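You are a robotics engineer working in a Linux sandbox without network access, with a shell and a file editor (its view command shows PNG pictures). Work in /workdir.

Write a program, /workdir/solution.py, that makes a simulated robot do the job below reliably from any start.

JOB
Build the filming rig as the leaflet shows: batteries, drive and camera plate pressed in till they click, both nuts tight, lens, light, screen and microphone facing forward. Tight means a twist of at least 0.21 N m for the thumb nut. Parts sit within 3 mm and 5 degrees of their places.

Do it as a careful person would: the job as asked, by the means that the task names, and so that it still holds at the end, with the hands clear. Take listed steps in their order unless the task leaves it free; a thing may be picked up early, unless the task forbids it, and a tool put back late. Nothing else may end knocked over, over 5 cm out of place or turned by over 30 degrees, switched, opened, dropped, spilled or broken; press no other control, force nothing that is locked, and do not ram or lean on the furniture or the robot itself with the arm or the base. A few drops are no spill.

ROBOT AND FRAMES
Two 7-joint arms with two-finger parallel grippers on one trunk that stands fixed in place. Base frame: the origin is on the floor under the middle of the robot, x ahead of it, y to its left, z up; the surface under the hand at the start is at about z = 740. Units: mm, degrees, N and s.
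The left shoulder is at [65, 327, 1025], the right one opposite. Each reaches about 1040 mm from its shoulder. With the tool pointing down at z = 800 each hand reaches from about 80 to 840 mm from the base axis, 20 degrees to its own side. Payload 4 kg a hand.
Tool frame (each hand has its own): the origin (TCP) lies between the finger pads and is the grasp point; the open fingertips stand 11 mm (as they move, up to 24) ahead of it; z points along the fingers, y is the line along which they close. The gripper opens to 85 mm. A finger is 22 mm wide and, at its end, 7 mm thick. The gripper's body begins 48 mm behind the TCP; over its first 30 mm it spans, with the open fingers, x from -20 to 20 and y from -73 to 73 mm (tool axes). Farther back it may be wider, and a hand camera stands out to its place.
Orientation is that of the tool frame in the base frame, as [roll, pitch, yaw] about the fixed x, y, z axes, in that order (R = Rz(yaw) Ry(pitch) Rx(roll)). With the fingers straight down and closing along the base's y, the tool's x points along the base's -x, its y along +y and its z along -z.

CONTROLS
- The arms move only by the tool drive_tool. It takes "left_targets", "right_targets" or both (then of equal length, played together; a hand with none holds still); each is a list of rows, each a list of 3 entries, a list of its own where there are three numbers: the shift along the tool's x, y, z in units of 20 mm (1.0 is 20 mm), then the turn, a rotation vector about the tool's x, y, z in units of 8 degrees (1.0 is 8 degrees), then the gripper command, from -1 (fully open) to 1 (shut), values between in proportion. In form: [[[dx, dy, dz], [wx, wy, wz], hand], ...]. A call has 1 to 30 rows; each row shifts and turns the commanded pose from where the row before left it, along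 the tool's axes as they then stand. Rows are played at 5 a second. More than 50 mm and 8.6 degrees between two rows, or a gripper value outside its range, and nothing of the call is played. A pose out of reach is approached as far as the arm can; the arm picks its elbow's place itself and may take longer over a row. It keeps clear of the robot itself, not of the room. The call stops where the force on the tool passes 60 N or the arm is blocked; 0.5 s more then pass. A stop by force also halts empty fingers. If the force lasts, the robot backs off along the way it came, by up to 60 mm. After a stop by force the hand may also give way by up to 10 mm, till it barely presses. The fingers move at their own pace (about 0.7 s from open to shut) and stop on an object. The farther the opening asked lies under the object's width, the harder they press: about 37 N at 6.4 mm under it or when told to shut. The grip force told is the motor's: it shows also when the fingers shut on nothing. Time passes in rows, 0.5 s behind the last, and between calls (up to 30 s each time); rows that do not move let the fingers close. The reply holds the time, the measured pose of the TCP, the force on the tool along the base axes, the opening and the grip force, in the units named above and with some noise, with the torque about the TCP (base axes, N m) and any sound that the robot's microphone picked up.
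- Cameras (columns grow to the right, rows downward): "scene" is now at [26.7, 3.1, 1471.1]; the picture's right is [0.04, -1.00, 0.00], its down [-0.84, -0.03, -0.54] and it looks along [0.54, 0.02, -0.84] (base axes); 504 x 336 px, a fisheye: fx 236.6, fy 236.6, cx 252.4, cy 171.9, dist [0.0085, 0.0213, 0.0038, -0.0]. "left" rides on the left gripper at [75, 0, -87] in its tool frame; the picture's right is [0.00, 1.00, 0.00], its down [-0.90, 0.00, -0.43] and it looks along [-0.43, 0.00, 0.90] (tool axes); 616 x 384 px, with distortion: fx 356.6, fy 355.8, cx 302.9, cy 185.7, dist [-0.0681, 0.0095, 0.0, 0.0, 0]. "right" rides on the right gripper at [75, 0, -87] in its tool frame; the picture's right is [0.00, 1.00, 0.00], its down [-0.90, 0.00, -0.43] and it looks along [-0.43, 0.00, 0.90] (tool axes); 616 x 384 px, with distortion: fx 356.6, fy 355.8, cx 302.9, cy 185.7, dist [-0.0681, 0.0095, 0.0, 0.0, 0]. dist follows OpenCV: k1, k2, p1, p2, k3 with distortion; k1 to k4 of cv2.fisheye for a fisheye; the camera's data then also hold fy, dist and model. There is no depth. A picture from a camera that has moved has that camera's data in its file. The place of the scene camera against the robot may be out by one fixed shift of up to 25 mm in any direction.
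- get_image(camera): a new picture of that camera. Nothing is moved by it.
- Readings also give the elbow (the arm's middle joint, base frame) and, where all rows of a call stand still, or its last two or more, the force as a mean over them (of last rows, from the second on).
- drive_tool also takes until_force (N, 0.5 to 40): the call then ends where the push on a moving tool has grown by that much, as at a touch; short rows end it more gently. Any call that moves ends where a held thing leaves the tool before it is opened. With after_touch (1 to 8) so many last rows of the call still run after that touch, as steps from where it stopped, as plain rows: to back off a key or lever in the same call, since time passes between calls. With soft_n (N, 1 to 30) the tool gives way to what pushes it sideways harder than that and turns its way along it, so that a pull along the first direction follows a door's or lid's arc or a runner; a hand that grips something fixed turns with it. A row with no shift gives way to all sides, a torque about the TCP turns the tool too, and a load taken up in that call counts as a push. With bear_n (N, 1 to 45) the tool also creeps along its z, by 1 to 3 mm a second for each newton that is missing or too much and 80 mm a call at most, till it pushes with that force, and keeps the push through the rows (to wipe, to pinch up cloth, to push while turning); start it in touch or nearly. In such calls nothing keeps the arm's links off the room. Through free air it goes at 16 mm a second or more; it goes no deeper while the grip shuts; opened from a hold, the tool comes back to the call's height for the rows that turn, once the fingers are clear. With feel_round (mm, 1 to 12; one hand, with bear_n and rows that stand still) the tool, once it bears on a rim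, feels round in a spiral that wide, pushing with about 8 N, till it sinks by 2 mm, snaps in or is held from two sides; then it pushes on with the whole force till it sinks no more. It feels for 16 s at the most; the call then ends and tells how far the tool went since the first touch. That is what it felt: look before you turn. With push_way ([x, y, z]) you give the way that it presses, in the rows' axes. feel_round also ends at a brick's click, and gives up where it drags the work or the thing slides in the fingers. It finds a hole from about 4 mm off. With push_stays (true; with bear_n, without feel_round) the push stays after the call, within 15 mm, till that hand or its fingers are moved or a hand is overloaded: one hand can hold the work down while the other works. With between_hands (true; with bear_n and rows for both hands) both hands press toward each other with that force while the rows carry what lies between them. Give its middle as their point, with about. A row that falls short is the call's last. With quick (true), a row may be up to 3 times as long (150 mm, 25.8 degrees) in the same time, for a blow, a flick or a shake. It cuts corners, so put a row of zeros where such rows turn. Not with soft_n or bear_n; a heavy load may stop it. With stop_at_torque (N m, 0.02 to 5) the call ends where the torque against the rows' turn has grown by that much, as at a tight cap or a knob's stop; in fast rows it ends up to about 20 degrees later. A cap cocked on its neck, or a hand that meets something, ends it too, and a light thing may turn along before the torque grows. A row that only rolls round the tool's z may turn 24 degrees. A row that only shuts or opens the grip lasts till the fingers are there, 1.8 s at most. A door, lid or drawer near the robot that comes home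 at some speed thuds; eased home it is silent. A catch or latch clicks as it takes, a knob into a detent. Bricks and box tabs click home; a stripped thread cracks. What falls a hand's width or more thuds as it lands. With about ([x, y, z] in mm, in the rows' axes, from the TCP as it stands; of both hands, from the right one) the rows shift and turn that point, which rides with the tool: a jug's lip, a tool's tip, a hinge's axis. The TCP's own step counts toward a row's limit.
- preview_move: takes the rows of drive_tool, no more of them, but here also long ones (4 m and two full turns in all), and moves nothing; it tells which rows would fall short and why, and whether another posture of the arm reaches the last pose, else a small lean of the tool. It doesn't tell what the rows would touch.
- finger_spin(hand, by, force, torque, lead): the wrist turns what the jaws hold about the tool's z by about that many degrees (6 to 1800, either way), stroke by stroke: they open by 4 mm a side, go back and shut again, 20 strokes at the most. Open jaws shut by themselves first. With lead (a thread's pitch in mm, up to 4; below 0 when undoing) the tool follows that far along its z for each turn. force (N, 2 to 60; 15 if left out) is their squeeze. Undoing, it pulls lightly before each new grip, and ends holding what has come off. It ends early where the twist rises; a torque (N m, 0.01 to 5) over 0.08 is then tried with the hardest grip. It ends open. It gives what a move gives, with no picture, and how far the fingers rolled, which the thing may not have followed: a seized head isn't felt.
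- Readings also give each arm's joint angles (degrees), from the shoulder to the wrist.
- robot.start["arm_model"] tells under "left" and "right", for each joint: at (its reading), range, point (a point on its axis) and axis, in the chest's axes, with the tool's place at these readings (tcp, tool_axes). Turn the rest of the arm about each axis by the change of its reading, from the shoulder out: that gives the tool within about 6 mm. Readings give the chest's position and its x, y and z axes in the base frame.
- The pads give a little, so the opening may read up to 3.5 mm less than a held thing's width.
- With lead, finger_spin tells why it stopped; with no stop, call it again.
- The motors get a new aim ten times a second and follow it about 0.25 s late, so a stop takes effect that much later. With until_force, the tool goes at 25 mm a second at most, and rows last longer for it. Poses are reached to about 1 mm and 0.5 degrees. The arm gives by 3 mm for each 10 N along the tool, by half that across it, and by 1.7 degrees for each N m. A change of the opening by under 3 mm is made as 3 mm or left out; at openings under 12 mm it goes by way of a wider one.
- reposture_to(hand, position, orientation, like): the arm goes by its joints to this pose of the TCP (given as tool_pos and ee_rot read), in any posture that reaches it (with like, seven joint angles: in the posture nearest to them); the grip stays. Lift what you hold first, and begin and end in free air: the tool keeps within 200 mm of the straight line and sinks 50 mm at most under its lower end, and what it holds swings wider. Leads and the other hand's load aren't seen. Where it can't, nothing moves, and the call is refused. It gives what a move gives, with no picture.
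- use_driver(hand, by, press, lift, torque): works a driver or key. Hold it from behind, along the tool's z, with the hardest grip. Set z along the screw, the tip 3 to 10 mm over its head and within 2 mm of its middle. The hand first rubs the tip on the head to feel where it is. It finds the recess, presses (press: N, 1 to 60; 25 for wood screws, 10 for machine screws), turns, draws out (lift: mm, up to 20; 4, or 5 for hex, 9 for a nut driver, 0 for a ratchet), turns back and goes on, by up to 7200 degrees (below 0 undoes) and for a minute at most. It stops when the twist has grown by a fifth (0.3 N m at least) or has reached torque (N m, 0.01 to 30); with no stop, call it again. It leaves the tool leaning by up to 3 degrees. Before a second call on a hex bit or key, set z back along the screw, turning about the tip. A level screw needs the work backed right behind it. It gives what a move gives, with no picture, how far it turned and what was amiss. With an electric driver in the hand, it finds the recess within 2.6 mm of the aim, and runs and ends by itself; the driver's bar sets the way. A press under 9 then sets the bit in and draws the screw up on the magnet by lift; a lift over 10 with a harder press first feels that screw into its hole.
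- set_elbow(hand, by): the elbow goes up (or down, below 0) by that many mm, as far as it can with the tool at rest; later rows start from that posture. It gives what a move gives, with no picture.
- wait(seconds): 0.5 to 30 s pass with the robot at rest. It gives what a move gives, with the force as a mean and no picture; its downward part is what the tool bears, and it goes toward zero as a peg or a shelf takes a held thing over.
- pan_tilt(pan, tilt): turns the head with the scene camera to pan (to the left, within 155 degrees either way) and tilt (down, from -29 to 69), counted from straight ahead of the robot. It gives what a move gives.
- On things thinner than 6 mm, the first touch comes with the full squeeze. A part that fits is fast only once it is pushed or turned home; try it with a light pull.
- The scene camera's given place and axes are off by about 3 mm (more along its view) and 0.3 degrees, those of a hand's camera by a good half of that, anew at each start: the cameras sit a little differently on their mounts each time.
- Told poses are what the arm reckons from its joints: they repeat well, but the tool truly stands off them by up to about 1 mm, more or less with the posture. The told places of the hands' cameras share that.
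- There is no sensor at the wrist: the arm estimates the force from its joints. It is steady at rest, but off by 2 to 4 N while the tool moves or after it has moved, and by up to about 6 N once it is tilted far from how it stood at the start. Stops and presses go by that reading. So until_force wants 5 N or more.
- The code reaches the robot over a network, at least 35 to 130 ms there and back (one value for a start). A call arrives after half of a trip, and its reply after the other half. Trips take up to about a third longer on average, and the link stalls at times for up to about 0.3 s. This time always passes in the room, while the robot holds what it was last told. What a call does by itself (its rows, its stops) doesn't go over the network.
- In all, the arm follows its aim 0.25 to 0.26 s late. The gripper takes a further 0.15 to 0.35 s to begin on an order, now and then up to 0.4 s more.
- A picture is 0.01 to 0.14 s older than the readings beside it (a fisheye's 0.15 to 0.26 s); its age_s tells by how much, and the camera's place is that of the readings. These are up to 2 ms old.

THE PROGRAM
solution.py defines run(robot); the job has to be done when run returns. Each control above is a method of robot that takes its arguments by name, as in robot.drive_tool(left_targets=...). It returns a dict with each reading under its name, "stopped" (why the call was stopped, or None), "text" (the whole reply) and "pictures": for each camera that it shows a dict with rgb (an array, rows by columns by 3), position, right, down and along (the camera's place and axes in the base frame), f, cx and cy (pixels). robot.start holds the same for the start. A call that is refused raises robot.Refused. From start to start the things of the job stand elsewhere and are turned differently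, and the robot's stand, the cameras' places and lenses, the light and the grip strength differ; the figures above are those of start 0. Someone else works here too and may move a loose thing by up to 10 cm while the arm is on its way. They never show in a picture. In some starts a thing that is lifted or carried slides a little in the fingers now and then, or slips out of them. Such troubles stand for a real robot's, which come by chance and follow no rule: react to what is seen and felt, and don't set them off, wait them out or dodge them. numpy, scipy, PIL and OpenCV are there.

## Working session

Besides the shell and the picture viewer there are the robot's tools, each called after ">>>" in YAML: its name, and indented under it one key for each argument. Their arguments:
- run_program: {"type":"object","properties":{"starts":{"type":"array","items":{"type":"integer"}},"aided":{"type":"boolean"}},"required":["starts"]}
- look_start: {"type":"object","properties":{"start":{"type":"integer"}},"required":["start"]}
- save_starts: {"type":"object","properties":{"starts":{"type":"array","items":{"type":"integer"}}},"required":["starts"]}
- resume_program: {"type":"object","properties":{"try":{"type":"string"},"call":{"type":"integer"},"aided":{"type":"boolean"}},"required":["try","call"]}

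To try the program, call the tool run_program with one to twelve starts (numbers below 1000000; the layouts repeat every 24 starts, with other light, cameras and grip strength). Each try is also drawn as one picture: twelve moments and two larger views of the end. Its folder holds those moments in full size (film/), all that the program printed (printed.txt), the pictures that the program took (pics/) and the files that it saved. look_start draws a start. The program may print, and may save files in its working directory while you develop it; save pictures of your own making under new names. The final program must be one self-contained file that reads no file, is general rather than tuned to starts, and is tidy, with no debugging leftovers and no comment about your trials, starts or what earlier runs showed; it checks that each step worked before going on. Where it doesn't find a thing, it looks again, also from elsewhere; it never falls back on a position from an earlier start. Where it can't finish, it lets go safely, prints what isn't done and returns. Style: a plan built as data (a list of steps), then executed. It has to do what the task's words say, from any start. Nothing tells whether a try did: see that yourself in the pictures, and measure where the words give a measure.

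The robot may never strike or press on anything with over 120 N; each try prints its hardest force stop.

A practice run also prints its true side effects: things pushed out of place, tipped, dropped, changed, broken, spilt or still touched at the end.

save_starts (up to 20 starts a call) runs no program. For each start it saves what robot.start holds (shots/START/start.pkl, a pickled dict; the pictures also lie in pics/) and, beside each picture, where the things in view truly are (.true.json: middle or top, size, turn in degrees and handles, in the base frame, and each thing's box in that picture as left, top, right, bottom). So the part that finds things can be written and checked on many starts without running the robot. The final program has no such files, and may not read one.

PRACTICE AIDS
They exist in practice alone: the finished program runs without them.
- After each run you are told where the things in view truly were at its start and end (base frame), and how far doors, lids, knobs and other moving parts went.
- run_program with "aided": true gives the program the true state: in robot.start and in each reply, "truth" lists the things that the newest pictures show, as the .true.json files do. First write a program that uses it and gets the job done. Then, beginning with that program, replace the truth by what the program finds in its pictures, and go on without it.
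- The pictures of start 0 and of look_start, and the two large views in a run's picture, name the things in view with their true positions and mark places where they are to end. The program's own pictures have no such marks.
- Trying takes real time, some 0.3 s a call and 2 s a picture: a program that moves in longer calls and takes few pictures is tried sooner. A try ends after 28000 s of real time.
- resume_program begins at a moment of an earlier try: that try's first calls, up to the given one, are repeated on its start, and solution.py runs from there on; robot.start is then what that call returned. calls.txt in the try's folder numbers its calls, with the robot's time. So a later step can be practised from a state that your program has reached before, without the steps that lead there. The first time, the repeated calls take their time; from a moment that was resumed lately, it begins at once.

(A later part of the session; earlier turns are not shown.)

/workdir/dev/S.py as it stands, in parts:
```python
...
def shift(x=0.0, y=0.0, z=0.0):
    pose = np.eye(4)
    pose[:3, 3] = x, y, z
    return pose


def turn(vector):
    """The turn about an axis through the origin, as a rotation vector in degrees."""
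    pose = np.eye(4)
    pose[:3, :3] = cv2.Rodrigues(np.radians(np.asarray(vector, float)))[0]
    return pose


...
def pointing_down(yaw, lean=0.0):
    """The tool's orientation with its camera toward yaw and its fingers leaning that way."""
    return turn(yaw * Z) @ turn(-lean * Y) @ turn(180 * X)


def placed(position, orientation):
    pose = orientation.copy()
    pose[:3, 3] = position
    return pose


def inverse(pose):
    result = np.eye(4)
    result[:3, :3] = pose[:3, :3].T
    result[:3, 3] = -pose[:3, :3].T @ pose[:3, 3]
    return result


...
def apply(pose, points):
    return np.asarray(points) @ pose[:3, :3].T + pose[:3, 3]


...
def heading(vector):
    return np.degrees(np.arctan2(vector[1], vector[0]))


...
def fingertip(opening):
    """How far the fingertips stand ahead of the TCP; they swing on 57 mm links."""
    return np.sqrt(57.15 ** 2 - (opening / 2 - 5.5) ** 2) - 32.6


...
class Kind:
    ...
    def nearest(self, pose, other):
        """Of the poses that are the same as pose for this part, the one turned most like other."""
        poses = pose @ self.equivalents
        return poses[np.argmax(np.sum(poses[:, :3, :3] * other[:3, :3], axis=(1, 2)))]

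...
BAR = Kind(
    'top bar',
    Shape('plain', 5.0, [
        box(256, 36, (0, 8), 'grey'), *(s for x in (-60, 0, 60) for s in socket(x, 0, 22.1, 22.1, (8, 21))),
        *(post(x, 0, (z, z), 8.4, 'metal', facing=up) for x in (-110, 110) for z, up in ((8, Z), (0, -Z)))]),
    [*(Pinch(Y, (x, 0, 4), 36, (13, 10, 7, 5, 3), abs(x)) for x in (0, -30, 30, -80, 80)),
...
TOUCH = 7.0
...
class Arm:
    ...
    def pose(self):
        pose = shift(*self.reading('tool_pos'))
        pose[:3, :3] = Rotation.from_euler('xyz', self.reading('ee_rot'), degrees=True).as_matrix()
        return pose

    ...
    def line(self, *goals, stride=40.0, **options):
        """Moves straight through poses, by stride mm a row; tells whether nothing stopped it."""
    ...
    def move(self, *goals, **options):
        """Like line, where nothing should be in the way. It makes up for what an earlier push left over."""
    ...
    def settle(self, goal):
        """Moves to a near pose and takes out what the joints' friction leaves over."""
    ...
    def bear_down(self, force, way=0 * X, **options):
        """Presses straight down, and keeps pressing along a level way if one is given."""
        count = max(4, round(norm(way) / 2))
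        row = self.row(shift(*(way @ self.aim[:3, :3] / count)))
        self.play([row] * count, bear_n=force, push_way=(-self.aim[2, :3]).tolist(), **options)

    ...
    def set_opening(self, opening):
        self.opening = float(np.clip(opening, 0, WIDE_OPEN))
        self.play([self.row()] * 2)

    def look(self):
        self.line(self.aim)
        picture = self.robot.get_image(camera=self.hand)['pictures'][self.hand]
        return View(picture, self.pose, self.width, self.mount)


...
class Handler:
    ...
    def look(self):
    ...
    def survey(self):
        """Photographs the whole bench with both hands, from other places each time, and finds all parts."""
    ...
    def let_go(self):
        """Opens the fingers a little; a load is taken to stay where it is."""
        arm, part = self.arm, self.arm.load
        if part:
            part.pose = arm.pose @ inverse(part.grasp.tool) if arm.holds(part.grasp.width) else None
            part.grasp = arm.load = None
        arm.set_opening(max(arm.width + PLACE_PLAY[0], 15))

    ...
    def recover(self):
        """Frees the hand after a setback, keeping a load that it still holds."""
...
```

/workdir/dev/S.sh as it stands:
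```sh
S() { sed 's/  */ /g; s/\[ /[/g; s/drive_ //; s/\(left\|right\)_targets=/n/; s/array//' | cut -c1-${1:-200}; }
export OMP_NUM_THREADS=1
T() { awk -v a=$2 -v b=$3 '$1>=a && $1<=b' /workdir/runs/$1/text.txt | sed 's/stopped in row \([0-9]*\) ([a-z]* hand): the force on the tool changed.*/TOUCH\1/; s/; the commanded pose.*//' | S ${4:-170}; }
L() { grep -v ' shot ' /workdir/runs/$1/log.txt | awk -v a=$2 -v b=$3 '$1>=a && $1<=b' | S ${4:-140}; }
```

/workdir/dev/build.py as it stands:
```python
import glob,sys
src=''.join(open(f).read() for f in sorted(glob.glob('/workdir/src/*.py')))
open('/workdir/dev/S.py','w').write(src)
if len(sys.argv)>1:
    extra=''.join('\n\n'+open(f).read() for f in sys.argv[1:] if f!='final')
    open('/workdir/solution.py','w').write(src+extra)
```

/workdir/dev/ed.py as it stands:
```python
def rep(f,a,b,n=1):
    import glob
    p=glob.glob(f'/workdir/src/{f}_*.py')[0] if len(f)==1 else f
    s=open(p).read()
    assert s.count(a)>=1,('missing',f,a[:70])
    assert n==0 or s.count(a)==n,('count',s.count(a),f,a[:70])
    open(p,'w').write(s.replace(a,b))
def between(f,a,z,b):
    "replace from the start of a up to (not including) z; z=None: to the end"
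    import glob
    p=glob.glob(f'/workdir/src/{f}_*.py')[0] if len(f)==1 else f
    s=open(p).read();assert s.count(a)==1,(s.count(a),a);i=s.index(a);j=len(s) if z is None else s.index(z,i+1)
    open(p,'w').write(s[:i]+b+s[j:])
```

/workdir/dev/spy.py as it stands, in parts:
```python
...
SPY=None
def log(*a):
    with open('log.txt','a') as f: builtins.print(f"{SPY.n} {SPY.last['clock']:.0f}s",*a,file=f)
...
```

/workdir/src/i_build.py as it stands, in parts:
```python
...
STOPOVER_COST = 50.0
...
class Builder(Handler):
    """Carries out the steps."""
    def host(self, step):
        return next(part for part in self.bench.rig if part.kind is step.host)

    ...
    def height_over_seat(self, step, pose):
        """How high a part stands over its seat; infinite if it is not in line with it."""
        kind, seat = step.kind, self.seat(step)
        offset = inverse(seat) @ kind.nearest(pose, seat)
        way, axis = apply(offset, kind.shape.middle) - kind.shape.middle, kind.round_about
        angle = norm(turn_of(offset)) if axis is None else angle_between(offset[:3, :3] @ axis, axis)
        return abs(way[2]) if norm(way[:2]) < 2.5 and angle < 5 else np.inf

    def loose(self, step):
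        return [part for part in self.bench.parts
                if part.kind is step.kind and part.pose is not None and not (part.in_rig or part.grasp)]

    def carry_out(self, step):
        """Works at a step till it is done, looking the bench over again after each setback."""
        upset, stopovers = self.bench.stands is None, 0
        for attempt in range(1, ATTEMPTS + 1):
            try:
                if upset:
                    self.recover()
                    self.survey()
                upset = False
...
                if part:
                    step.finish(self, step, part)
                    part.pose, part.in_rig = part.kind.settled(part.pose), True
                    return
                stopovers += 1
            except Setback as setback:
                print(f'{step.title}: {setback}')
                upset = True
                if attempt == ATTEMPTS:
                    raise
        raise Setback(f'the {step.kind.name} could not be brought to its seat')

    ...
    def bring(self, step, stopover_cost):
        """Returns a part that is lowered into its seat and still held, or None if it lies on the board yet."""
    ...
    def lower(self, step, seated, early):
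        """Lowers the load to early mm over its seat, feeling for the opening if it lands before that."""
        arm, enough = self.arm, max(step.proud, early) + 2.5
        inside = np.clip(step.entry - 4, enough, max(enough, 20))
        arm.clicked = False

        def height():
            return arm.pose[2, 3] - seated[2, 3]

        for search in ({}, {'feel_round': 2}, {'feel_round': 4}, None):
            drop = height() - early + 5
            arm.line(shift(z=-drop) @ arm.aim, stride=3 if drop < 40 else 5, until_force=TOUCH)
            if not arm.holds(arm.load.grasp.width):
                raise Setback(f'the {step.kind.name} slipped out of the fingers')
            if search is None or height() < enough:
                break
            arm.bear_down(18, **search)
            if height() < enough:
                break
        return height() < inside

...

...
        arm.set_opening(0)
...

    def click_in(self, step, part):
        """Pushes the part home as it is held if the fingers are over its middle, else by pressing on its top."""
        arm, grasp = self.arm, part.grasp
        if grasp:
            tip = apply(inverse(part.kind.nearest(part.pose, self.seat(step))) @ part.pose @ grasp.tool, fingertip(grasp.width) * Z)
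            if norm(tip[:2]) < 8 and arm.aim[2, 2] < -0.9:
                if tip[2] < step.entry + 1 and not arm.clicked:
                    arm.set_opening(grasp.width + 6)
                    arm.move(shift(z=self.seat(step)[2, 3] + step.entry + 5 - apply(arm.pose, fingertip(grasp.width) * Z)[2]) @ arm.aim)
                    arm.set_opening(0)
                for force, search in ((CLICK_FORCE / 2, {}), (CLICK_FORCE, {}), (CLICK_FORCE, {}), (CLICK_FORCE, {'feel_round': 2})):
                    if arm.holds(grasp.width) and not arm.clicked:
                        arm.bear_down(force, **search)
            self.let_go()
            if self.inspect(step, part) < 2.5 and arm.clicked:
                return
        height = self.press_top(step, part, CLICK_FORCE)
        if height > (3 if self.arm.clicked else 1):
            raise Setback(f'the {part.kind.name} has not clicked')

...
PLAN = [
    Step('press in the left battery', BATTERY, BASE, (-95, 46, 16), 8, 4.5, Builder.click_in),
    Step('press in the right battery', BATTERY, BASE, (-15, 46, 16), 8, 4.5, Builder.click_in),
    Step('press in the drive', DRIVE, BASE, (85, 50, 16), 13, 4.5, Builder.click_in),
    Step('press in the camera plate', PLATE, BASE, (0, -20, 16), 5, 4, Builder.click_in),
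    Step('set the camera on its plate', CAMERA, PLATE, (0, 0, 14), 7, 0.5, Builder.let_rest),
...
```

```bash
cd /workdir/dev; . ./S.sh; cat > e1.py <<'E'
from ed import *
rep('i','''            arm.bear_down(18, **search)
            if height() < inside:
''','''            arm.bear_down(18, **search)
            if height() < enough:
''')
rep('i','''                part = next((p for p in self.loose(step) if self.height_over_seat(step, p.pose) < step.entry + 2), None)
                part = part or self.bring(step, STOPOVER_COST * (1 + 3 * stopovers))
''','''                seated = [p for p in self.loose(step) if self.height_over_seat(step, p.pose) < step.proud + 2]
                part = seated[0] if seated else self.bring(step, STOPOVER_COST * (1 + 3 * stopovers))
''')
rep('i','''    def click_in(self''','''    def rock_back(self, step):
        """Eases the microphone's tail down, since its heavy head can tip the cradle forward in the shoe."""
        arm, seat = self.arm, self.seat(step)
        slant = seat[:3, :3] @ [0, -0.6, 0.8]
        tool = placed(apply(seat, [0, 50, 9.75]), pointing_down(heading(arm.aim[:, 0]))) @ shift(z=-fingertip(0))
        arm.move(shift(z=45) @ arm.aim, stride=15)
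        arm.set_opening(0)
        arm.settle(shift(*(16 * slant)) @ tool)
        arm.move(shift(*(-3 * slant)) @ tool, shift(*(6 * slant)) @ tool, stride=1)

    def click_in(self''')
E
python3 e1.py; cat > mic_test.py <<'E'
def tilt_now(b):
    b.arm.look();T={t['name']:t for t in SPY.T};m=T.get('microphone');c=T.get('microphone cradle')
    return (c and c['tilt'],m and m['tilt'],m and apply(inverse(b.seat(PLAN[-1])),m['centre']))
def real_run(robot):
    b=SPY.b=Builder(robot);b.survey();B=b.bench
    bar=[p for p in B.parts if p.kind is BAR][0];bar.pose=BAR.nearest(bar.pose,B.base.pose@turn(90*Z));bar.in_rig=True
    b.carry_out(PLAN[-3]);st=PLAN[-1];st.seat=(0,0,40);p=b.loose(st)[0];o=Builder.target;cr=b.host(st);c0=cr.pose
    for k in range(18):
        pitch,mode=(0,1.5,-1.5)[k%3],'abc'[k//3%3]
        def target(s,step):
            t=o(s,step);t.poses=[P@turn(pitch*X) for P in t.poses];return t
        Builder.target=target
        def lower(s,step,seated,early):
            a=s.arm
            if mode=='b': a.line(shift(z=1)@seated,stride=3)
            else: a.line(shift(z=-5)@seated,stride=3,until_force=TOUCH)
            if mode=='c': a.line(shift(z=1.5)@a.aim)
            s.dz=a.pose[2,3]-seated[2,3];s.t0=tilt_now(s);return True
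        Builder.lower=lower
        try:
            while not b.bring(st,500): pass
            b.let_go();t1=tilt_now(b);t2=None
            if t1[0] or k%4==0: b.rock_back(st);t2=tilt_now(b)
            b.arm.move(shift(z=50)@b.arm.aim,stride=26);t3=tilt_now(b)
            log('MIC',pitch,mode,round(b.dz,1),'held',b.t0,'free',t1,'rocked',t2,'up',t3[0]);cr.pose=c0
        except Setback as e:
            log('MICFAIL',e);b.recover();b.survey()
E
python3 build.py spy.py mic_test.py; grep -n 'def seat' -A3 ../src/i_build.py
```

```text
32:    def seat(self, step):
33-        return self.host(step).pose @ shift(*step.seat)
34-
35-    def target(self, step):
```

>>> run_program:
  starts: [93,94,75,85]
  aided: true

```text
start 93: the program ran to its end; ended at 957 s after 778 calls; force stops 0; side effects: none; picture: runs/017_start93/film.png
truly, at the start (base frame, mm): rig base middle [413.0, -124.0, 814.0], turned 59.0 degrees; wooden grip middle [619.0, -14.0, 798.0], turned -43.0 degrees; wooden grip middle [639.0, -316.0, 798.0], turned -61.0 degrees; video camera middle [332.0, 293.0, 784.0], turned -107.0 degrees; top bar middle [419.0, -515.0, 766.0], turned -167.0 degrees; video light middle [589.0, -379.0, 784.0], turned -87.0 degrees; warm filter middle [531.0, 275.0, 779.0], turned 1.0 degrees; sound receiver middle [516.0, 134.0, 776.0], turned -44.0 degrees; microphone cradle middle [459.0, -333.0, 770.0], turned -40.0 degrees; microphone middle [452.0, -417.0, 766.0], turned -89.0 degrees; rig battery middle [608.0, 95.0, 761.0], turned -25.0 degrees; thumb nut middle [358.0, 119.0, 755.0], turned 104.0 degrees; rig battery middle [591.0, -103.0, 761.0], turned 74.0 degrees; thumb nut middle [343.0, -393.0, 755.0], turned 38.0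 degrees; video drive middle [588.0, -205.0, 778.0], turned 1.0 degrees; camera plate middle [438.0, 104.0, 758.0], turned 9.0 degrees
truly, at the end (base frame, mm): rig base middle [413.0, -124.0, 814.0], turned 59.0 degrees; wooden grip middle [619.0, -14.0, 798.0], turned -43.0 degrees; wooden grip middle [639.0, -316.0, 798.0], turned -61.0 degrees; video camera middle [332.0, 293.0, 784.0], turned -107.0 degrees; top bar middle [421.0, -514.0, 766.0], turned -165.0 degrees; video light middle [589.0, -379.0, 784.0], turned -87.0 degrees; warm filter middle [531.0, 275.0, 779.0], turned 1.0 degrees; sound receiver middle [516.0, 134.0, 776.0], turned -44.0 degrees; microphone cradle middle [363.0, -530.0, 786.0], turned 15.0 degrees; microphone middle [364.0, -532.0, 804.0], turned -165.0 degrees; rig battery middle [608.0, 95.0, 761.0], turned -25.0 degrees; thumb nut middle [358.0, 119.0, 755.0], turned 104.0 degrees; rig battery middle [591.0, -102.0, 761.0], turned 74.0 degrees; thumb nut middle [343.0, -393.0, 755.0], turned 38.0 degrees; video drive middle [588.0, -205.0, 778.0], turned 1.0 degrees; camera plate middle [438.0, 104.0, 758.0], turned 9.0 degrees

start 94: the program ran to its end; ended at 989 s after 807 calls; force stops 0; side effects: none; picture: runs/017_start94/film.png
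truly, at the start (base frame, mm): rig base middle [485.0, 10.0, 814.0], turned -90.0 degrees; wooden grip middle [666.0, 355.0, 798.0], turned 127.0 degrees; wooden grip middle [579.0, -290.0, 798.0], turned -20.0 degrees; video camera middle [424.0, 435.0, 784.0], turned 138.0 degrees; top bar middle [525.0, -375.0, 766.0], turned 0.0 degrees; video light middle [667.0, -240.0, 784.0], turned 173.0 degrees; warm filter middle [585.0, 400.0, 779.0], turned 0.0 degrees; sound receiver middle [588.0, 290.0, 776.0], turned -179.0 degrees; microphone cradle middle [550.0, -451.0, 757.0], turned 174.0 degrees; microphone middle [484.0, -226.0, 761.0], turned 138.0 degrees; rig battery middle [635.0, 167.0, 761.0], turned -27.0 degrees; thumb nut middle [346.0, -21.0, 752.0], turned 5.0 degrees; rig battery middle [605.0, 48.0, 761.0], turned 44.0 degrees; thumb nut middle [389.0, -167.0, 755.0], turned 30.0 degrees; video drive middle [635.0, -80.0, 778.0], turned 0.0 degrees; camera plate middle [460.0, 307.0, 758.0], turned 58.0 degrees
truly, at the end (base frame, mm): rig base middle [485.0, 10.0, 814.0], turned -90.0 degrees; wooden grip middle [666.0, 355.0, 798.0], turned 127.0 degrees; wooden grip middle [579.0, -290.0, 798.0], turned -20.0 degrees; video camera middle [424.0, 435.0, 784.0], turned 138.0 degrees; top bar middle [525.0, -375.0, 766.0], turned 0.0 degrees; video light middle [667.0, -240.0, 784.0], turned 173.0 degrees; warm filter middle [585.0, 400.0, 779.0], turned 0.0 degrees; sound receiver middle [588.0, 290.0, 776.0], turned -179.0 degrees; microphone cradle middle [585.0, -375.0, 786.0], turned 180.0 degrees; microphone middle [585.0, -375.0, 804.0], turned 0.0 degrees; rig battery middle [635.0, 167.0, 761.0], turned -27.0 degrees; thumb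 nut middle [345.0, -21.0, 752.0], turned 5.0 degrees; rig battery middle [605.0, 48.0, 761.0], turned 44.0 degrees; thumb nut middle [389.0, -167.0, 755.0], turned 30.0 degrees; video drive middle [635.0, -80.0, 778.0], turned 0.0 degrees; camera plate middle [460.0, 307.0, 758.0], turned 58.0 degrees

start 75: the program ran to its end; ended at 960 s after 781 calls; force stops 0; side effects: none; picture: runs/017_start75/film.png
truly, at the start (base frame, mm): rig base middle [585.0, -140.0, 814.0], turned -90.0 degrees; wooden grip middle [699.0, 176.0, 798.0], turned -144.0 degrees; wooden grip middle [736.0, -404.0, 798.0], turned -147.0 degrees; video camera middle [575.0, 174.0, 784.0], turned 171.0 degrees; top bar middle [625.0, -525.0, 766.0], turned 0.0 degrees; video light middle [790.0, -420.0, 784.0], turned -86.0 degrees; warm filter middle [685.0, 250.0, 779.0], turned 0.0 degrees; sound receiver middle [722.0, -1.0, 776.0], turned 45.0 degrees; microphone cradle middle [481.0, -449.0, 770.0], turned 142.0 degrees; microphone middle [595.0, -440.0, 766.0], turned -90.0 degrees; rig battery middle [781.0, -148.0, 761.0], turned -151.0 degrees; thumb nut middle [518.0, 279.0, 755.0], turned -150.0 degrees; rig battery middle [778.0, -276.0, 761.0], turned -161.0 degrees; thumb nut middle [466.0, -359.0, 755.0], turned 41.0 degrees; video drive middle [735.0, -230.0, 778.0], turned 0.0 degrees; camera plate middle [473.0, 63.0, 758.0], turned 98.0 degrees
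truly, at the end (base frame, mm): rig base middle [585.0, -140.0, 814.0], turned -90.0 degrees; wooden grip middle [699.0, 176.0, 798.0], turned -144.0 degrees; wooden grip middle [736.0, -404.0, 798.0], turned -147.0 degrees; video camera middle [575.0, 174.0, 784.0], turned 171.0 degrees; top bar middle [625.0, -525.0, 766.0], turned 0.0 degrees; video light middle [790.0, -420.0, 784.0], turned -85.0 degrees; warm filter middle [685.0, 250.0, 779.0], turned 0.0 degrees; sound receiver middle [722.0, -1.0, 776.0], turned 45.0 degrees; microphone cradle middle [686.0, -524.0, 786.0], turned 180.0 degrees; microphone middle [685.0, -523.0, 804.0], turned 0.0 degrees; rig battery middle [781.0, -148.0, 761.0], turned -151.0 degrees; thumb nut middle [518.0, 279.0, 755.0], turned -150.0 degrees; rig battery middle [778.0, -276.0, 761.0], turned -161.0 degrees; thumb nut middle [466.0, -359.0, 755.0], turned 41.0 degrees; video drive middle [735.0, -230.0, 778.0], turned 0.0 degrees; camera plate middle [473.0, 63.0, 758.0], turned 98.0 degrees

start 85: the program ran to its end; ended at 927 s after 754 calls; force stops 0; side effects: none; picture: runs/017_start85/film.png
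truly, at the start (base frame, mm): rig base middle [487.0, 18.0, 814.0], turned -90.0 degrees; wooden grip middle [621.0, 211.0, 798.0], turned 143.0 degrees; wooden grip middle [494.0, -500.0, 790.0], turned -149.0 degrees; video camera middle [392.0, 339.0, 784.0], turned -9.0 degrees; top bar middle [525.0, -368.0, 766.0], turned 0.0 degrees; video light middle [632.0, -208.0, 784.0], turned 28.0 degrees; warm filter middle [589.0, 407.0, 779.0], turned 0.0 degrees; sound receiver middle [683.0, 176.0, 776.0], turned 105.0 degrees; microphone cradle middle [358.0, 61.0, 770.0], turned -131.0 degrees; microphone middle [365.0, -228.0, 761.0], turned 22.0 degrees; rig battery middle [650.0, 308.0, 761.0], turned 77.0 degrees; thumb nut middle [497.0, 315.0, 755.0], turned 25.0 degrees; rig battery middle [600.0, 25.0, 761.0], turned -96.0 degrees; thumb nut middle [614.0, -141.0, 755.0], turned 172.0 degrees; video drive middle [637.0, -73.0, 778.0], turned 0.0 degrees; camera plate middle [367.0, 238.0, 758.0], turned -118.0 degrees
truly, at the end (base frame, mm): rig base middle [487.0, 18.0, 814.0], turned -90.0 degrees; wooden grip middle [621.0, 211.0, 798.0], turned 143.0 degrees; wooden grip middle [494.0, -500.0, 790.0], turned -149.0 degrees; video camera middle [392.0, 339.0, 784.0], turned -9.0 degrees; top bar middle [525.0, -367.0, 766.0], turned 0.0 degrees; video light middle [632.0, -208.0, 784.0], turned 28.0 degrees; warm filter middle [589.0, 407.0, 779.0], turned 0.0 degrees; sound receiver middle [683.0, 176.0, 776.0], turned 105.0 degrees; microphone cradle middle [586.0, -368.0, 786.0], turned -180.0 degrees; microphone middle [586.0, -367.0, 804.0], turned 0.0 degrees; rig battery middle [650.0, 308.0, 761.0], turned 77.0 degrees; thumb nut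 middle [497.0, 315.0, 755.0], turned 25.0 degrees; rig battery middle [600.0, 25.0, 761.0], turned -96.0 degrees; thumb nut middle [614.0, -141.0, 755.0], turned 172.0 degrees; video drive middle [637.0, -73.0, 778.0], turned 0.0 degrees; camera plate middle [367.0, 238.0, 758.0], turned -118.0 degrees
```

```bash
cd /workdir/dev; . ./S.sh; for s in 93 94 75 85; do echo == $s; grep -h 'MIC\|Error' ../runs/017_start$s/log.txt | cut -d' ' -f3- | tr -d '(),' | S; done
```

```text
== 93
SPYERR seek TypeError"<lambda> missing 1 required positional argument: 'q'"
SPYERR seek TypeError"<lambda> missing 1 required positional argument: 'q'"
SPYERR seek TypeError"<lambda> missing 1 required positional argument: 'q'"
SPYERR seek TypeError"<lambda> missing 1 required positional argument: 'q'"
SPYERR seek TypeError"<lambda> missing 1 required positional argument: 'q'"
SPYERR seek TypeError"<lambda> missing 1 required positional argument: 'q'"
SPYERR seek TypeError"<lambda> missing 1 required positional argument: 'q'"
SPYERR seek TypeError"<lambda> missing 1 required positional argument: 'q'"
SPYERR seek TypeError"<lambda> missing 1 required positional argument: 'q'"
SPYERR seek TypeError"<lambda> missing 1 required positional argument: 'q'"
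SPYERR seek TypeError"<lambda> missing 1 required positional argument: 'q'"
SPYERR seek TypeError"<lambda> missing 1 required positional argument: 'q'"
SPYERR seek TypeError"<lambda> missing 1 required positional argument: 'q'"
SPYERR seek TypeError"<lambda> missing 1 required positional argument: 'q'"
SPYERR seek TypeError"<lambda> missing 1 required positional argument: 'q'"
SPYERR seek TypeError"<lambda> missing 1 required positional argument: 'q'"
MIC 0 a -3.3 held 3 1 [0.3 0.8 -6. ] free 6 6 array[1.3 -3.6 -4. ] rocked 2 2 array[1.1 -0.4 -4. ] up 2
MIC 1.5 a -3.1 held 4 3 [-0.1 2. -5.1] free 6 6 array[1.6 -3.5 -4.1] rocked 5 5 array[1.8 -2.6 -4.1] up 5
MIC -1.5 a -4.0 held 4 2 [0.3 1.7 -7. ] free 6 6 array[2.1 -3.9 -4. ] rocked 2 2 array[2.8 -1. -4. ] up 2
MIC 0 b 1.2 held 2 2 [-0.1 0.8 -1.1] free 0 0 array[0.8 0.5 -4.1] rocked None up 0
MIC 1.5 b 2.8 held 4 2 [0.3 2.2 1. ] free 5 5 array[2. -3.4 -4. ] rocked 0 0 array[1.7 -0.3 -4. ] up 0
MIC -1.5 b 1.8 held 3 1 [-0.6 1.7 0.1] free 0 0 array[1.5 2.2 -4. ] rocked None up 0
MIC 0 c -1.6 held 5 0 [-0.4 3. -3. ] free 6 6 array[1.1 -3.5 -4.1] rocked 1 1 array[1.8 -0.6 -4.1] up 1
MIC 1.5 c -0.1 held 2 3 [-0. 1.8 -2. ] free 0 0 array[1.2 2.6 -4. ] rocked None up 0
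MIC -1.5 c -3.2 held 4 1 [-0.4 1.7 -5.1] free 5 5 array[1.7 -2. -4.1] rocked 0 0 array[1.6 1.2 -4.1] up 0
MIC 0 a -3.8 held 2 0 [-0.5 1.7 -6. ] free 0 0 array[0.7 2.5 -4. ] rocked None up 0
MIC 1.5 a -3.3 held 3 2 [0.1 1.3 -6.1] free 0 0 array[1.6 3. -4.1] rocked None up 0
MIC -1.5 a -4.1 held 4 1 [-0.7 1.1 -6.1] free 6 6 array[2.3 -3.7 -4.1] rocked 1 1 array[2. -0.6 -4.1] up 1
MIC 0 b 1.6 held 3 1 [-0.3 1. -1. ] free 0 0 array[1.6 0.5 -4. ] rocked 0 0 array[1.6 0.5 -4. ] up 0
MIC 1.5 b 1.6 held 3 2 [-0.2 2.2 -0. ] free 0 4 array[1.7 1.7 -3. ] rocked None up 0
MIC -1.5 b 2.2 held 5 1 [-0.2 2.5 0.1] free 5 5 array[0.5 -2.8 -3.9] rocked 1 1 array[1. -0.9 -3.9] up 1
MIC 0 c -3.4 held 4 1 [-0.4 0.9 -6. ] free 0 0 array[2. 2.4 -4. ] rocked None up 0
MIC 1.5 c -2.9 held 3 2 [-0.7 2.2 -5.1] free 0 0 array[0.5 2.9 -4.1] rocked 0 0 array[0.5 2.9 -4.1] up 0
MIC -1.5 c 1.6 held 3 1 [-0.4 3. -0. ] free 0 0 array[1.5 2.5 -4. ] rocked None up 0
== 94
SPYERR seek TypeError"<lambda> missing 1 required positional argument: 'q'"
SPYERR seek TypeError"<lambda> missing 1 required positional argument: 'q'"
SPYERR seek TypeError"<lambda> missing 1 required positional argument: 'q'"
SPYERR seek TypeError"<lambda> missing 1 required positional argument: 'q'"
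SPYERR seek TypeError"<lambda> missing 1 required positional argument: 'q'"
SPYERR seek TypeError"<lambda> missing 1 required positional argument: 'q'"
SPYERR seek TypeError"<lambda> missing 1 required positional argument: 'q'"
SPYERR seek TypeError"<lambda> missing 1 required positional argument: 'q'"
SPYERR seek TypeError"<lambda> missing 1 required positional argument: 'q'"
SPYERR seek TypeError"<lambda> missing 1 required positional argument: 'q'"
SPYERR seek TypeError"<lambda> missing 1 required positional argument: 'q'"
SPYERR seek TypeError"<lambda> missing 1 required positional argument: 'q'"
SPYERR seek TypeError"<lambda> missing 1 required positional argument: 'q'"
SPYERR seek TypeError"<lambda> missing 1 required positional argument: 'q'"
SPYERR seek TypeError"<lambda> missing 1 required positional argument: 'q'"
SPYERR seek TypeError"<lambda> missing 1 required positional argument: 'q'"
MIC 0 a -0.5 held 1 1 [0.7 1.2 -1.2] free 0 0 array[0.7 1.2 -1.2] rocked 0 0 array[0.7 0.2 -1.2] up 0
MIC 1.5 a 0.5 held 1 2 [0.6 1.6 -1.2] free 0 0 array[0.6 2.6 -1.2] rocked None up 0
MIC -1.5 a 0.3 held 2 2 [0.2 1.2 -1.2] free 7 7 array[0.3 -3.8 -1.2] rocked 0 0 array[0.2 0.2 -1.2] up 0
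MIC 0 b 1.0 held 0 0 [0.5 1.5 -0.2] free 0 0 array[0.5 1.5 -1.2] rocked None up 0
MIC 1.5 b 1.1 held 0 2 [-0.5 0.8 -0.2] free 0 0 array[-0.5 1.8 -1.2] rocked 0 0 array[-0.5 1.8 -1.2] up 0
MIC -1.5 b 1.3 held 0 2 [0.4 1. -0.2] free 0 0 array[0.4 1. -1.2] rocked None up 0
MIC 0 c 1.3 held 0 1 [0.1 1.6 -0.2] free 0 0 array[0.1 1.6 -1.2] rocked None up 0
MIC 1.5 c 1.3 held 0 1 [0.7 1.5 -0.2] free 0 0 array[0.7 0.5 -1.2] rocked None up 0
MIC -1.5 c 9.6 held 0 2 [0.5 2.2 7.9] free 7 7 array[0.5 -3.8 -1.1] rocked 0 0 array[0.5 0.2 -1.1] up 0
MIC 0 a 0.3 held 1 0 [1. 1.2 -1.2] free 0 1 array[-0. 1.2 -1.2] rocked None up 0
MIC 1.5 a 0.6 held 1 2 [0.6 1.8 -1.2] free 0 0 array[0.6 1.8 -1.2] rocked None up 0
MIC -1.5 a 0.4 held 2 2 [0.3 1.5 -1.2] free 7 7 array[0.3 -3.5 -1.2] rocked 0 0 array[0.3 0.5 -1.2] up 0
MIC 0 b 1.3 held 0 1 [0.4 1.3 -0.1] free 0 0 array[0.4 1.3 -1.1] rocked 0 0 array[0.4 1.3 -1.1] up 0
MIC 1.5 b 1.7 held 0 1 [-0.9 1.5 0.8] free 0 0 array[0.1 0.5 -1.2] rocked None up 0
MIC -1.5 b 5.3 held 3 1 [0.6 3.4 2.8] free 7 7 array[0.7 -3.6 -1.2] rocked 0 0 array[0.7 0.4 -1.2] up 0
MIC 0 c 1.2 held 0 0 [0.1 0.6 -0.1] free 5 5 array[0.1 -2.4 -1.1] rocked 0 0 array[1.1 0.6 -1.1] up 0
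MIC 1.5 c 1.6 held 0 1 [0.5 1.5 -0.2] free 0 0 array[0.5 1.5 -1.2] rocked 0 0 array[0.5 0.5 -1.2] up 0
MIC -1.5 c 1.5 held 0 2 [0.4 1.5 -0.2] free 4 4 array[0.5 -1.5 -1.2] rocked 0 0 array[0.5 0.5 -1.2] up 0
== 75
SPYERR seek TypeError"<lambda> missing 1 required positional argument: 'q'"
SPYERR seek TypeError"<lambda> missing 1 required positional argument: 'q'"
SPYERR seek TypeError"<lambda> missing 1 required positional argument: 'q'"
SPYERR seek TypeError"<lambda> missing 1 required positional argument: 'q'"
SPYERR seek TypeError"<lambda> missing 1 required positional argument: 'q'"
SPYERR seek TypeError"<lambda> missing 1 required positional argument: 'q'"
SPYERR seek TypeError"<lambda> missing 1 required positional argument: 'q'"
SPYERR seek TypeError"<lambda> missing 1 required positional argument: 'q'"
SPYERR seek TypeError"<lambda> missing 1 required positional argument: 'q'"
SPYERR seek TypeError"<lambda> missing 1 required positional argument: 'q'"
SPYERR seek TypeError"<lambda> missing 1 required positional argument: 'q'"
SPYERR seek TypeError"<lambda> missing 1 required positional argument: 'q'"
SPYERR seek TypeError"<lambda> missing 1 required positional argument: 'q'"
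SPYERR seek TypeError"<lambda> missing 1 required positional argument: 'q'"
SPYERR seek TypeError"<lambda> missing 1 required positional argument: 'q'"
SPYERR seek TypeError"<lambda> missing 1 required positional argument: 'q'"
MIC 0 a 0.5 held 0 0 [0.6 0.5 -1.5] free 0 0 array[-0.4 0.5 -1.5] rocked 0 0 array[-0.4 0.5 -1.5] up 0
MIC 1.5 a 8.3 held 1 2 [-0.5 1.3 5.6] free 7 7 array[-0.5 -4.7 -1.4] rocked 0 0 array[-0.5 -0.7 -1.4] up 0
MIC -1.5 a 0.2 held 2 2 [0.5 0.4 -1.4] free 7 7 array[0.5 -4.6 -1.4] rocked 0 0 array[0.5 -0.6 -1.4] up 0
MIC 0 b 1.2 held 1 0 [0.3 1.1 -0.4] free 0 0 array[0.3 1.1 -1.4] rocked None up 0
MIC 1.5 b 4.8 held 1 2 [0.7 2.3 2.5] free 6 6 array[-0.3 -4.7 -1.5] rocked 0 0 array[-0.3 -0.7 -1.5] up 0
MIC -1.5 b 1.6 held 1 2 [0.6 0.6 -0.5] free 6 6 array[0.6 -3.4 -1.5] rocked 0 0 array[0.6 0.6 -1.5] up 0
MIC 0 c 0.8 held 0 0 [-0.7 1.3 -0.4] free 0 0 array[-0.7 1.3 -1.4] rocked None up 0
MIC 1.5 c 1.6 held 1 1 [0.4 1.3 -0.5] free 0 0 array[0.4 0.3 -1.5] rocked None up 0
MIC -1.5 c 9.0 held 0 2 [-0.5 1.2 7.5] free 6 6 array[-0.5 -4.8 -1.5] rocked 0 0 array[-0.5 -0.8 -1.5] up 0
MIC 0 a 0.4 held 0 0 [0.5 1.3 -1.4] free 0 0 array[0.5 1.3 -1.4] rocked None up 0
MIC 1.5 a 0.7 held 1 2 [0.3 0.3 -1.5] free 0 0 array[0.3 1.3 -1.5] rocked None up 0
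MIC -1.5 a 0.8 held 2 2 [0.5 1.1 -1.4] free 6 6 array[0.5 -3.9 -1.4] rocked 0 0 array[0.5 0.1 -1.4] up 0
MIC 0 b 0.8 held 0 0 [0.3 1.3 -1.4] free 0 0 array[0.3 0.3 -1.4] rocked 0 0 array[0.3 0.3 -1.4] up 0
MIC 1.5 b 1.6 held 0 1 [0.4 0.5 -0.5] free 0 0 array[0.4 0.5 -1.5] rocked None up 0
MIC -1.5 b 1.1 held 0 2 [-0.9 1.1 -0.5] free 6 6 array[-0.9 -2.9 -1.5] rocked 0 0 array[-0.9 0.1 -1.5] up 0
MIC 0 c 1.2 held 0 0 [-0.3 1.4 -0.5] free 0 0 array[0.7 1.4 -1.5] rocked None up 0
MIC 1.5 c -0.0 held 1 1 [0.8 -0.5 -1.4] free 0 0 array[0.8 0.5 -1.4] rocked 0 0 array[0.8 0.5 -1.4] up 0
MIC -1.5 c 1.4 held 0 2 [-1. 1.3 -0.5] free 0 0 array[-1. 1.3 -1.5] rocked None up 0
== 85
SPYERR seek TypeError"<lambda> missing 1 required positional argument: 'q'"
SPYERR seek TypeError"<lambda> missing 1 required positional argument: 'q'"
SPYERR seek TypeError"<lambda> missing 1 required positional argument: 'q'"
SPYERR seek TypeError"<lambda> missing 1 required positional argument: 'q'"
SPYERR seek TypeError"<lambda> missing 1 required positional argument: 'q'"
SPYERR seek TypeError"<lambda> missing 1 required positional argument: 'q'"
SPYERR seek TypeError"<lambda> missing 1 required positional argument: 'q'"
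SPYERR seek TypeError"<lambda> missing 1 required positional argument: 'q'"
SPYERR seek TypeError"<lambda> missing 1 required positional argument: 'q'"
SPYERR seek TypeError"<lambda> missing 1 required positional argument: 'q'"
SPYERR seek TypeError"<lambda> missing 1 required positional argument: 'q'"
SPYERR seek TypeError"<lambda> missing 1 required positional argument: 'q'"
SPYERR seek TypeError"<lambda> missing 1 required positional argument: 'q'"
SPYERR seek TypeError"<lambda> missing 1 required positional argument: 'q'"
SPYERR seek TypeError"<lambda> missing 1 required positional argument: 'q'"
SPYERR seek TypeError"<lambda> missing 1 required positional argument: 'q'"
MIC 0 a 0.0 held 1 1 [0.1 0.7 -1. ] free 0 0 array[0.1 0.7 -1. ] rocked 0 0 array[0.1 0.7 -1. ] up 0
MIC 1.5 a 4.1 held 2 1 [0.4 1.7 3. ] free 6 6 array[0.5 -3.3 -1. ] rocked 0 0 array[0.4 0.7 -1. ] up 0
MIC -1.5 a -0.1 held 1 1 [-0.2 1.5 -1. ] free 7 7 array[-0.2 -3.5 -1. ] rocked 0 0 array[-0.2 0.5 -1. ] up 0
MIC 0 b 0.7 held 0 0 [-0.6 0.9 -0. ] free 0 0 array[-0.6 1.9 -1. ] rocked None up 0
MIC 1.5 b 1.5 held 0 1 [0.1 0.6 0. ] free 0 0 array[0.1 0.6 -1. ] rocked 0 0 array[0.1 0.6 -1. ] up 0
MIC -1.5 b 1.5 held 0 2 [-0.6 0.7 1. ] free 0 0 array[-0.6 0.7 -1. ] rocked None up 0
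MIC 0 c 1.1 held 0 0 [-0.9 0.7 -0. ] free 0 0 array[-0.9 0.7 -1. ] rocked None up 0
MIC 1.5 c 1.1 held 0 1 [-0.9 0.8 -0. ] free 0 0 array[-0.9 0.8 -1. ] rocked None up 0
MIC -1.5 c 1.4 held 0 2 [-0. 0.7 -0. ] free 6 6 array[-0. -3.3 -1. ] rocked 0 0 array[-0. 0.7 -1. ] up 0
MIC 0 a 0.2 held 0 0 [0.5 0.7 -1. ] free 0 0 array[0.5 0.7 -1. ] rocked None up 0
MIC 1.5 a 0.3 held 2 2 [0. 0.5 -1. ] free 0 0 array[0. 1.5 -1. ] rocked None up 0
MIC -1.5 a 0.2 held 2 2 [0.3 1.3 -1. ] free 6 6 array[-0.7 -3.7 -1. ] rocked 0 0 array[-0.7 0.3 -1. ] up 0
MIC 0 b 0.9 held 0 1 [-0. 0.5 -0. ] free 0 0 array[-0. 0.5 -1. ] rocked 0 0 array[-0. 0.5 -1. ] up 0
MIC 1.5 b 0.5 held 0 1 [0. 1.7 -0. ] free 0 0 array[0. 1.7 -1. ] rocked None up 0
MIC -1.5 b 1.4 held 1 2 [-0.6 1.7 1. ] free 0 0 array[0.4 1.7 -1. ] rocked None up 0
MIC 0 c 1.2 held 0 1 [0.1 0.7 -0. ] free 0 0 array[0.1 0.7 -1. ] rocked None up 0
MIC 1.5 c 1.1 held 0 1 [-0.8 0.8 -0. ] free 0 0 array[-0.8 0.8 -1. ] rocked 0 0 array[-0.8 0.8 -1. ] up 0
MIC -1.5 c 1.1 held 0 1 [-0.1 1. -0. ] free 4 4 array[-0. -1. -1.] rocked 0 0 array[-0.1 1. -1. ] up 0
```

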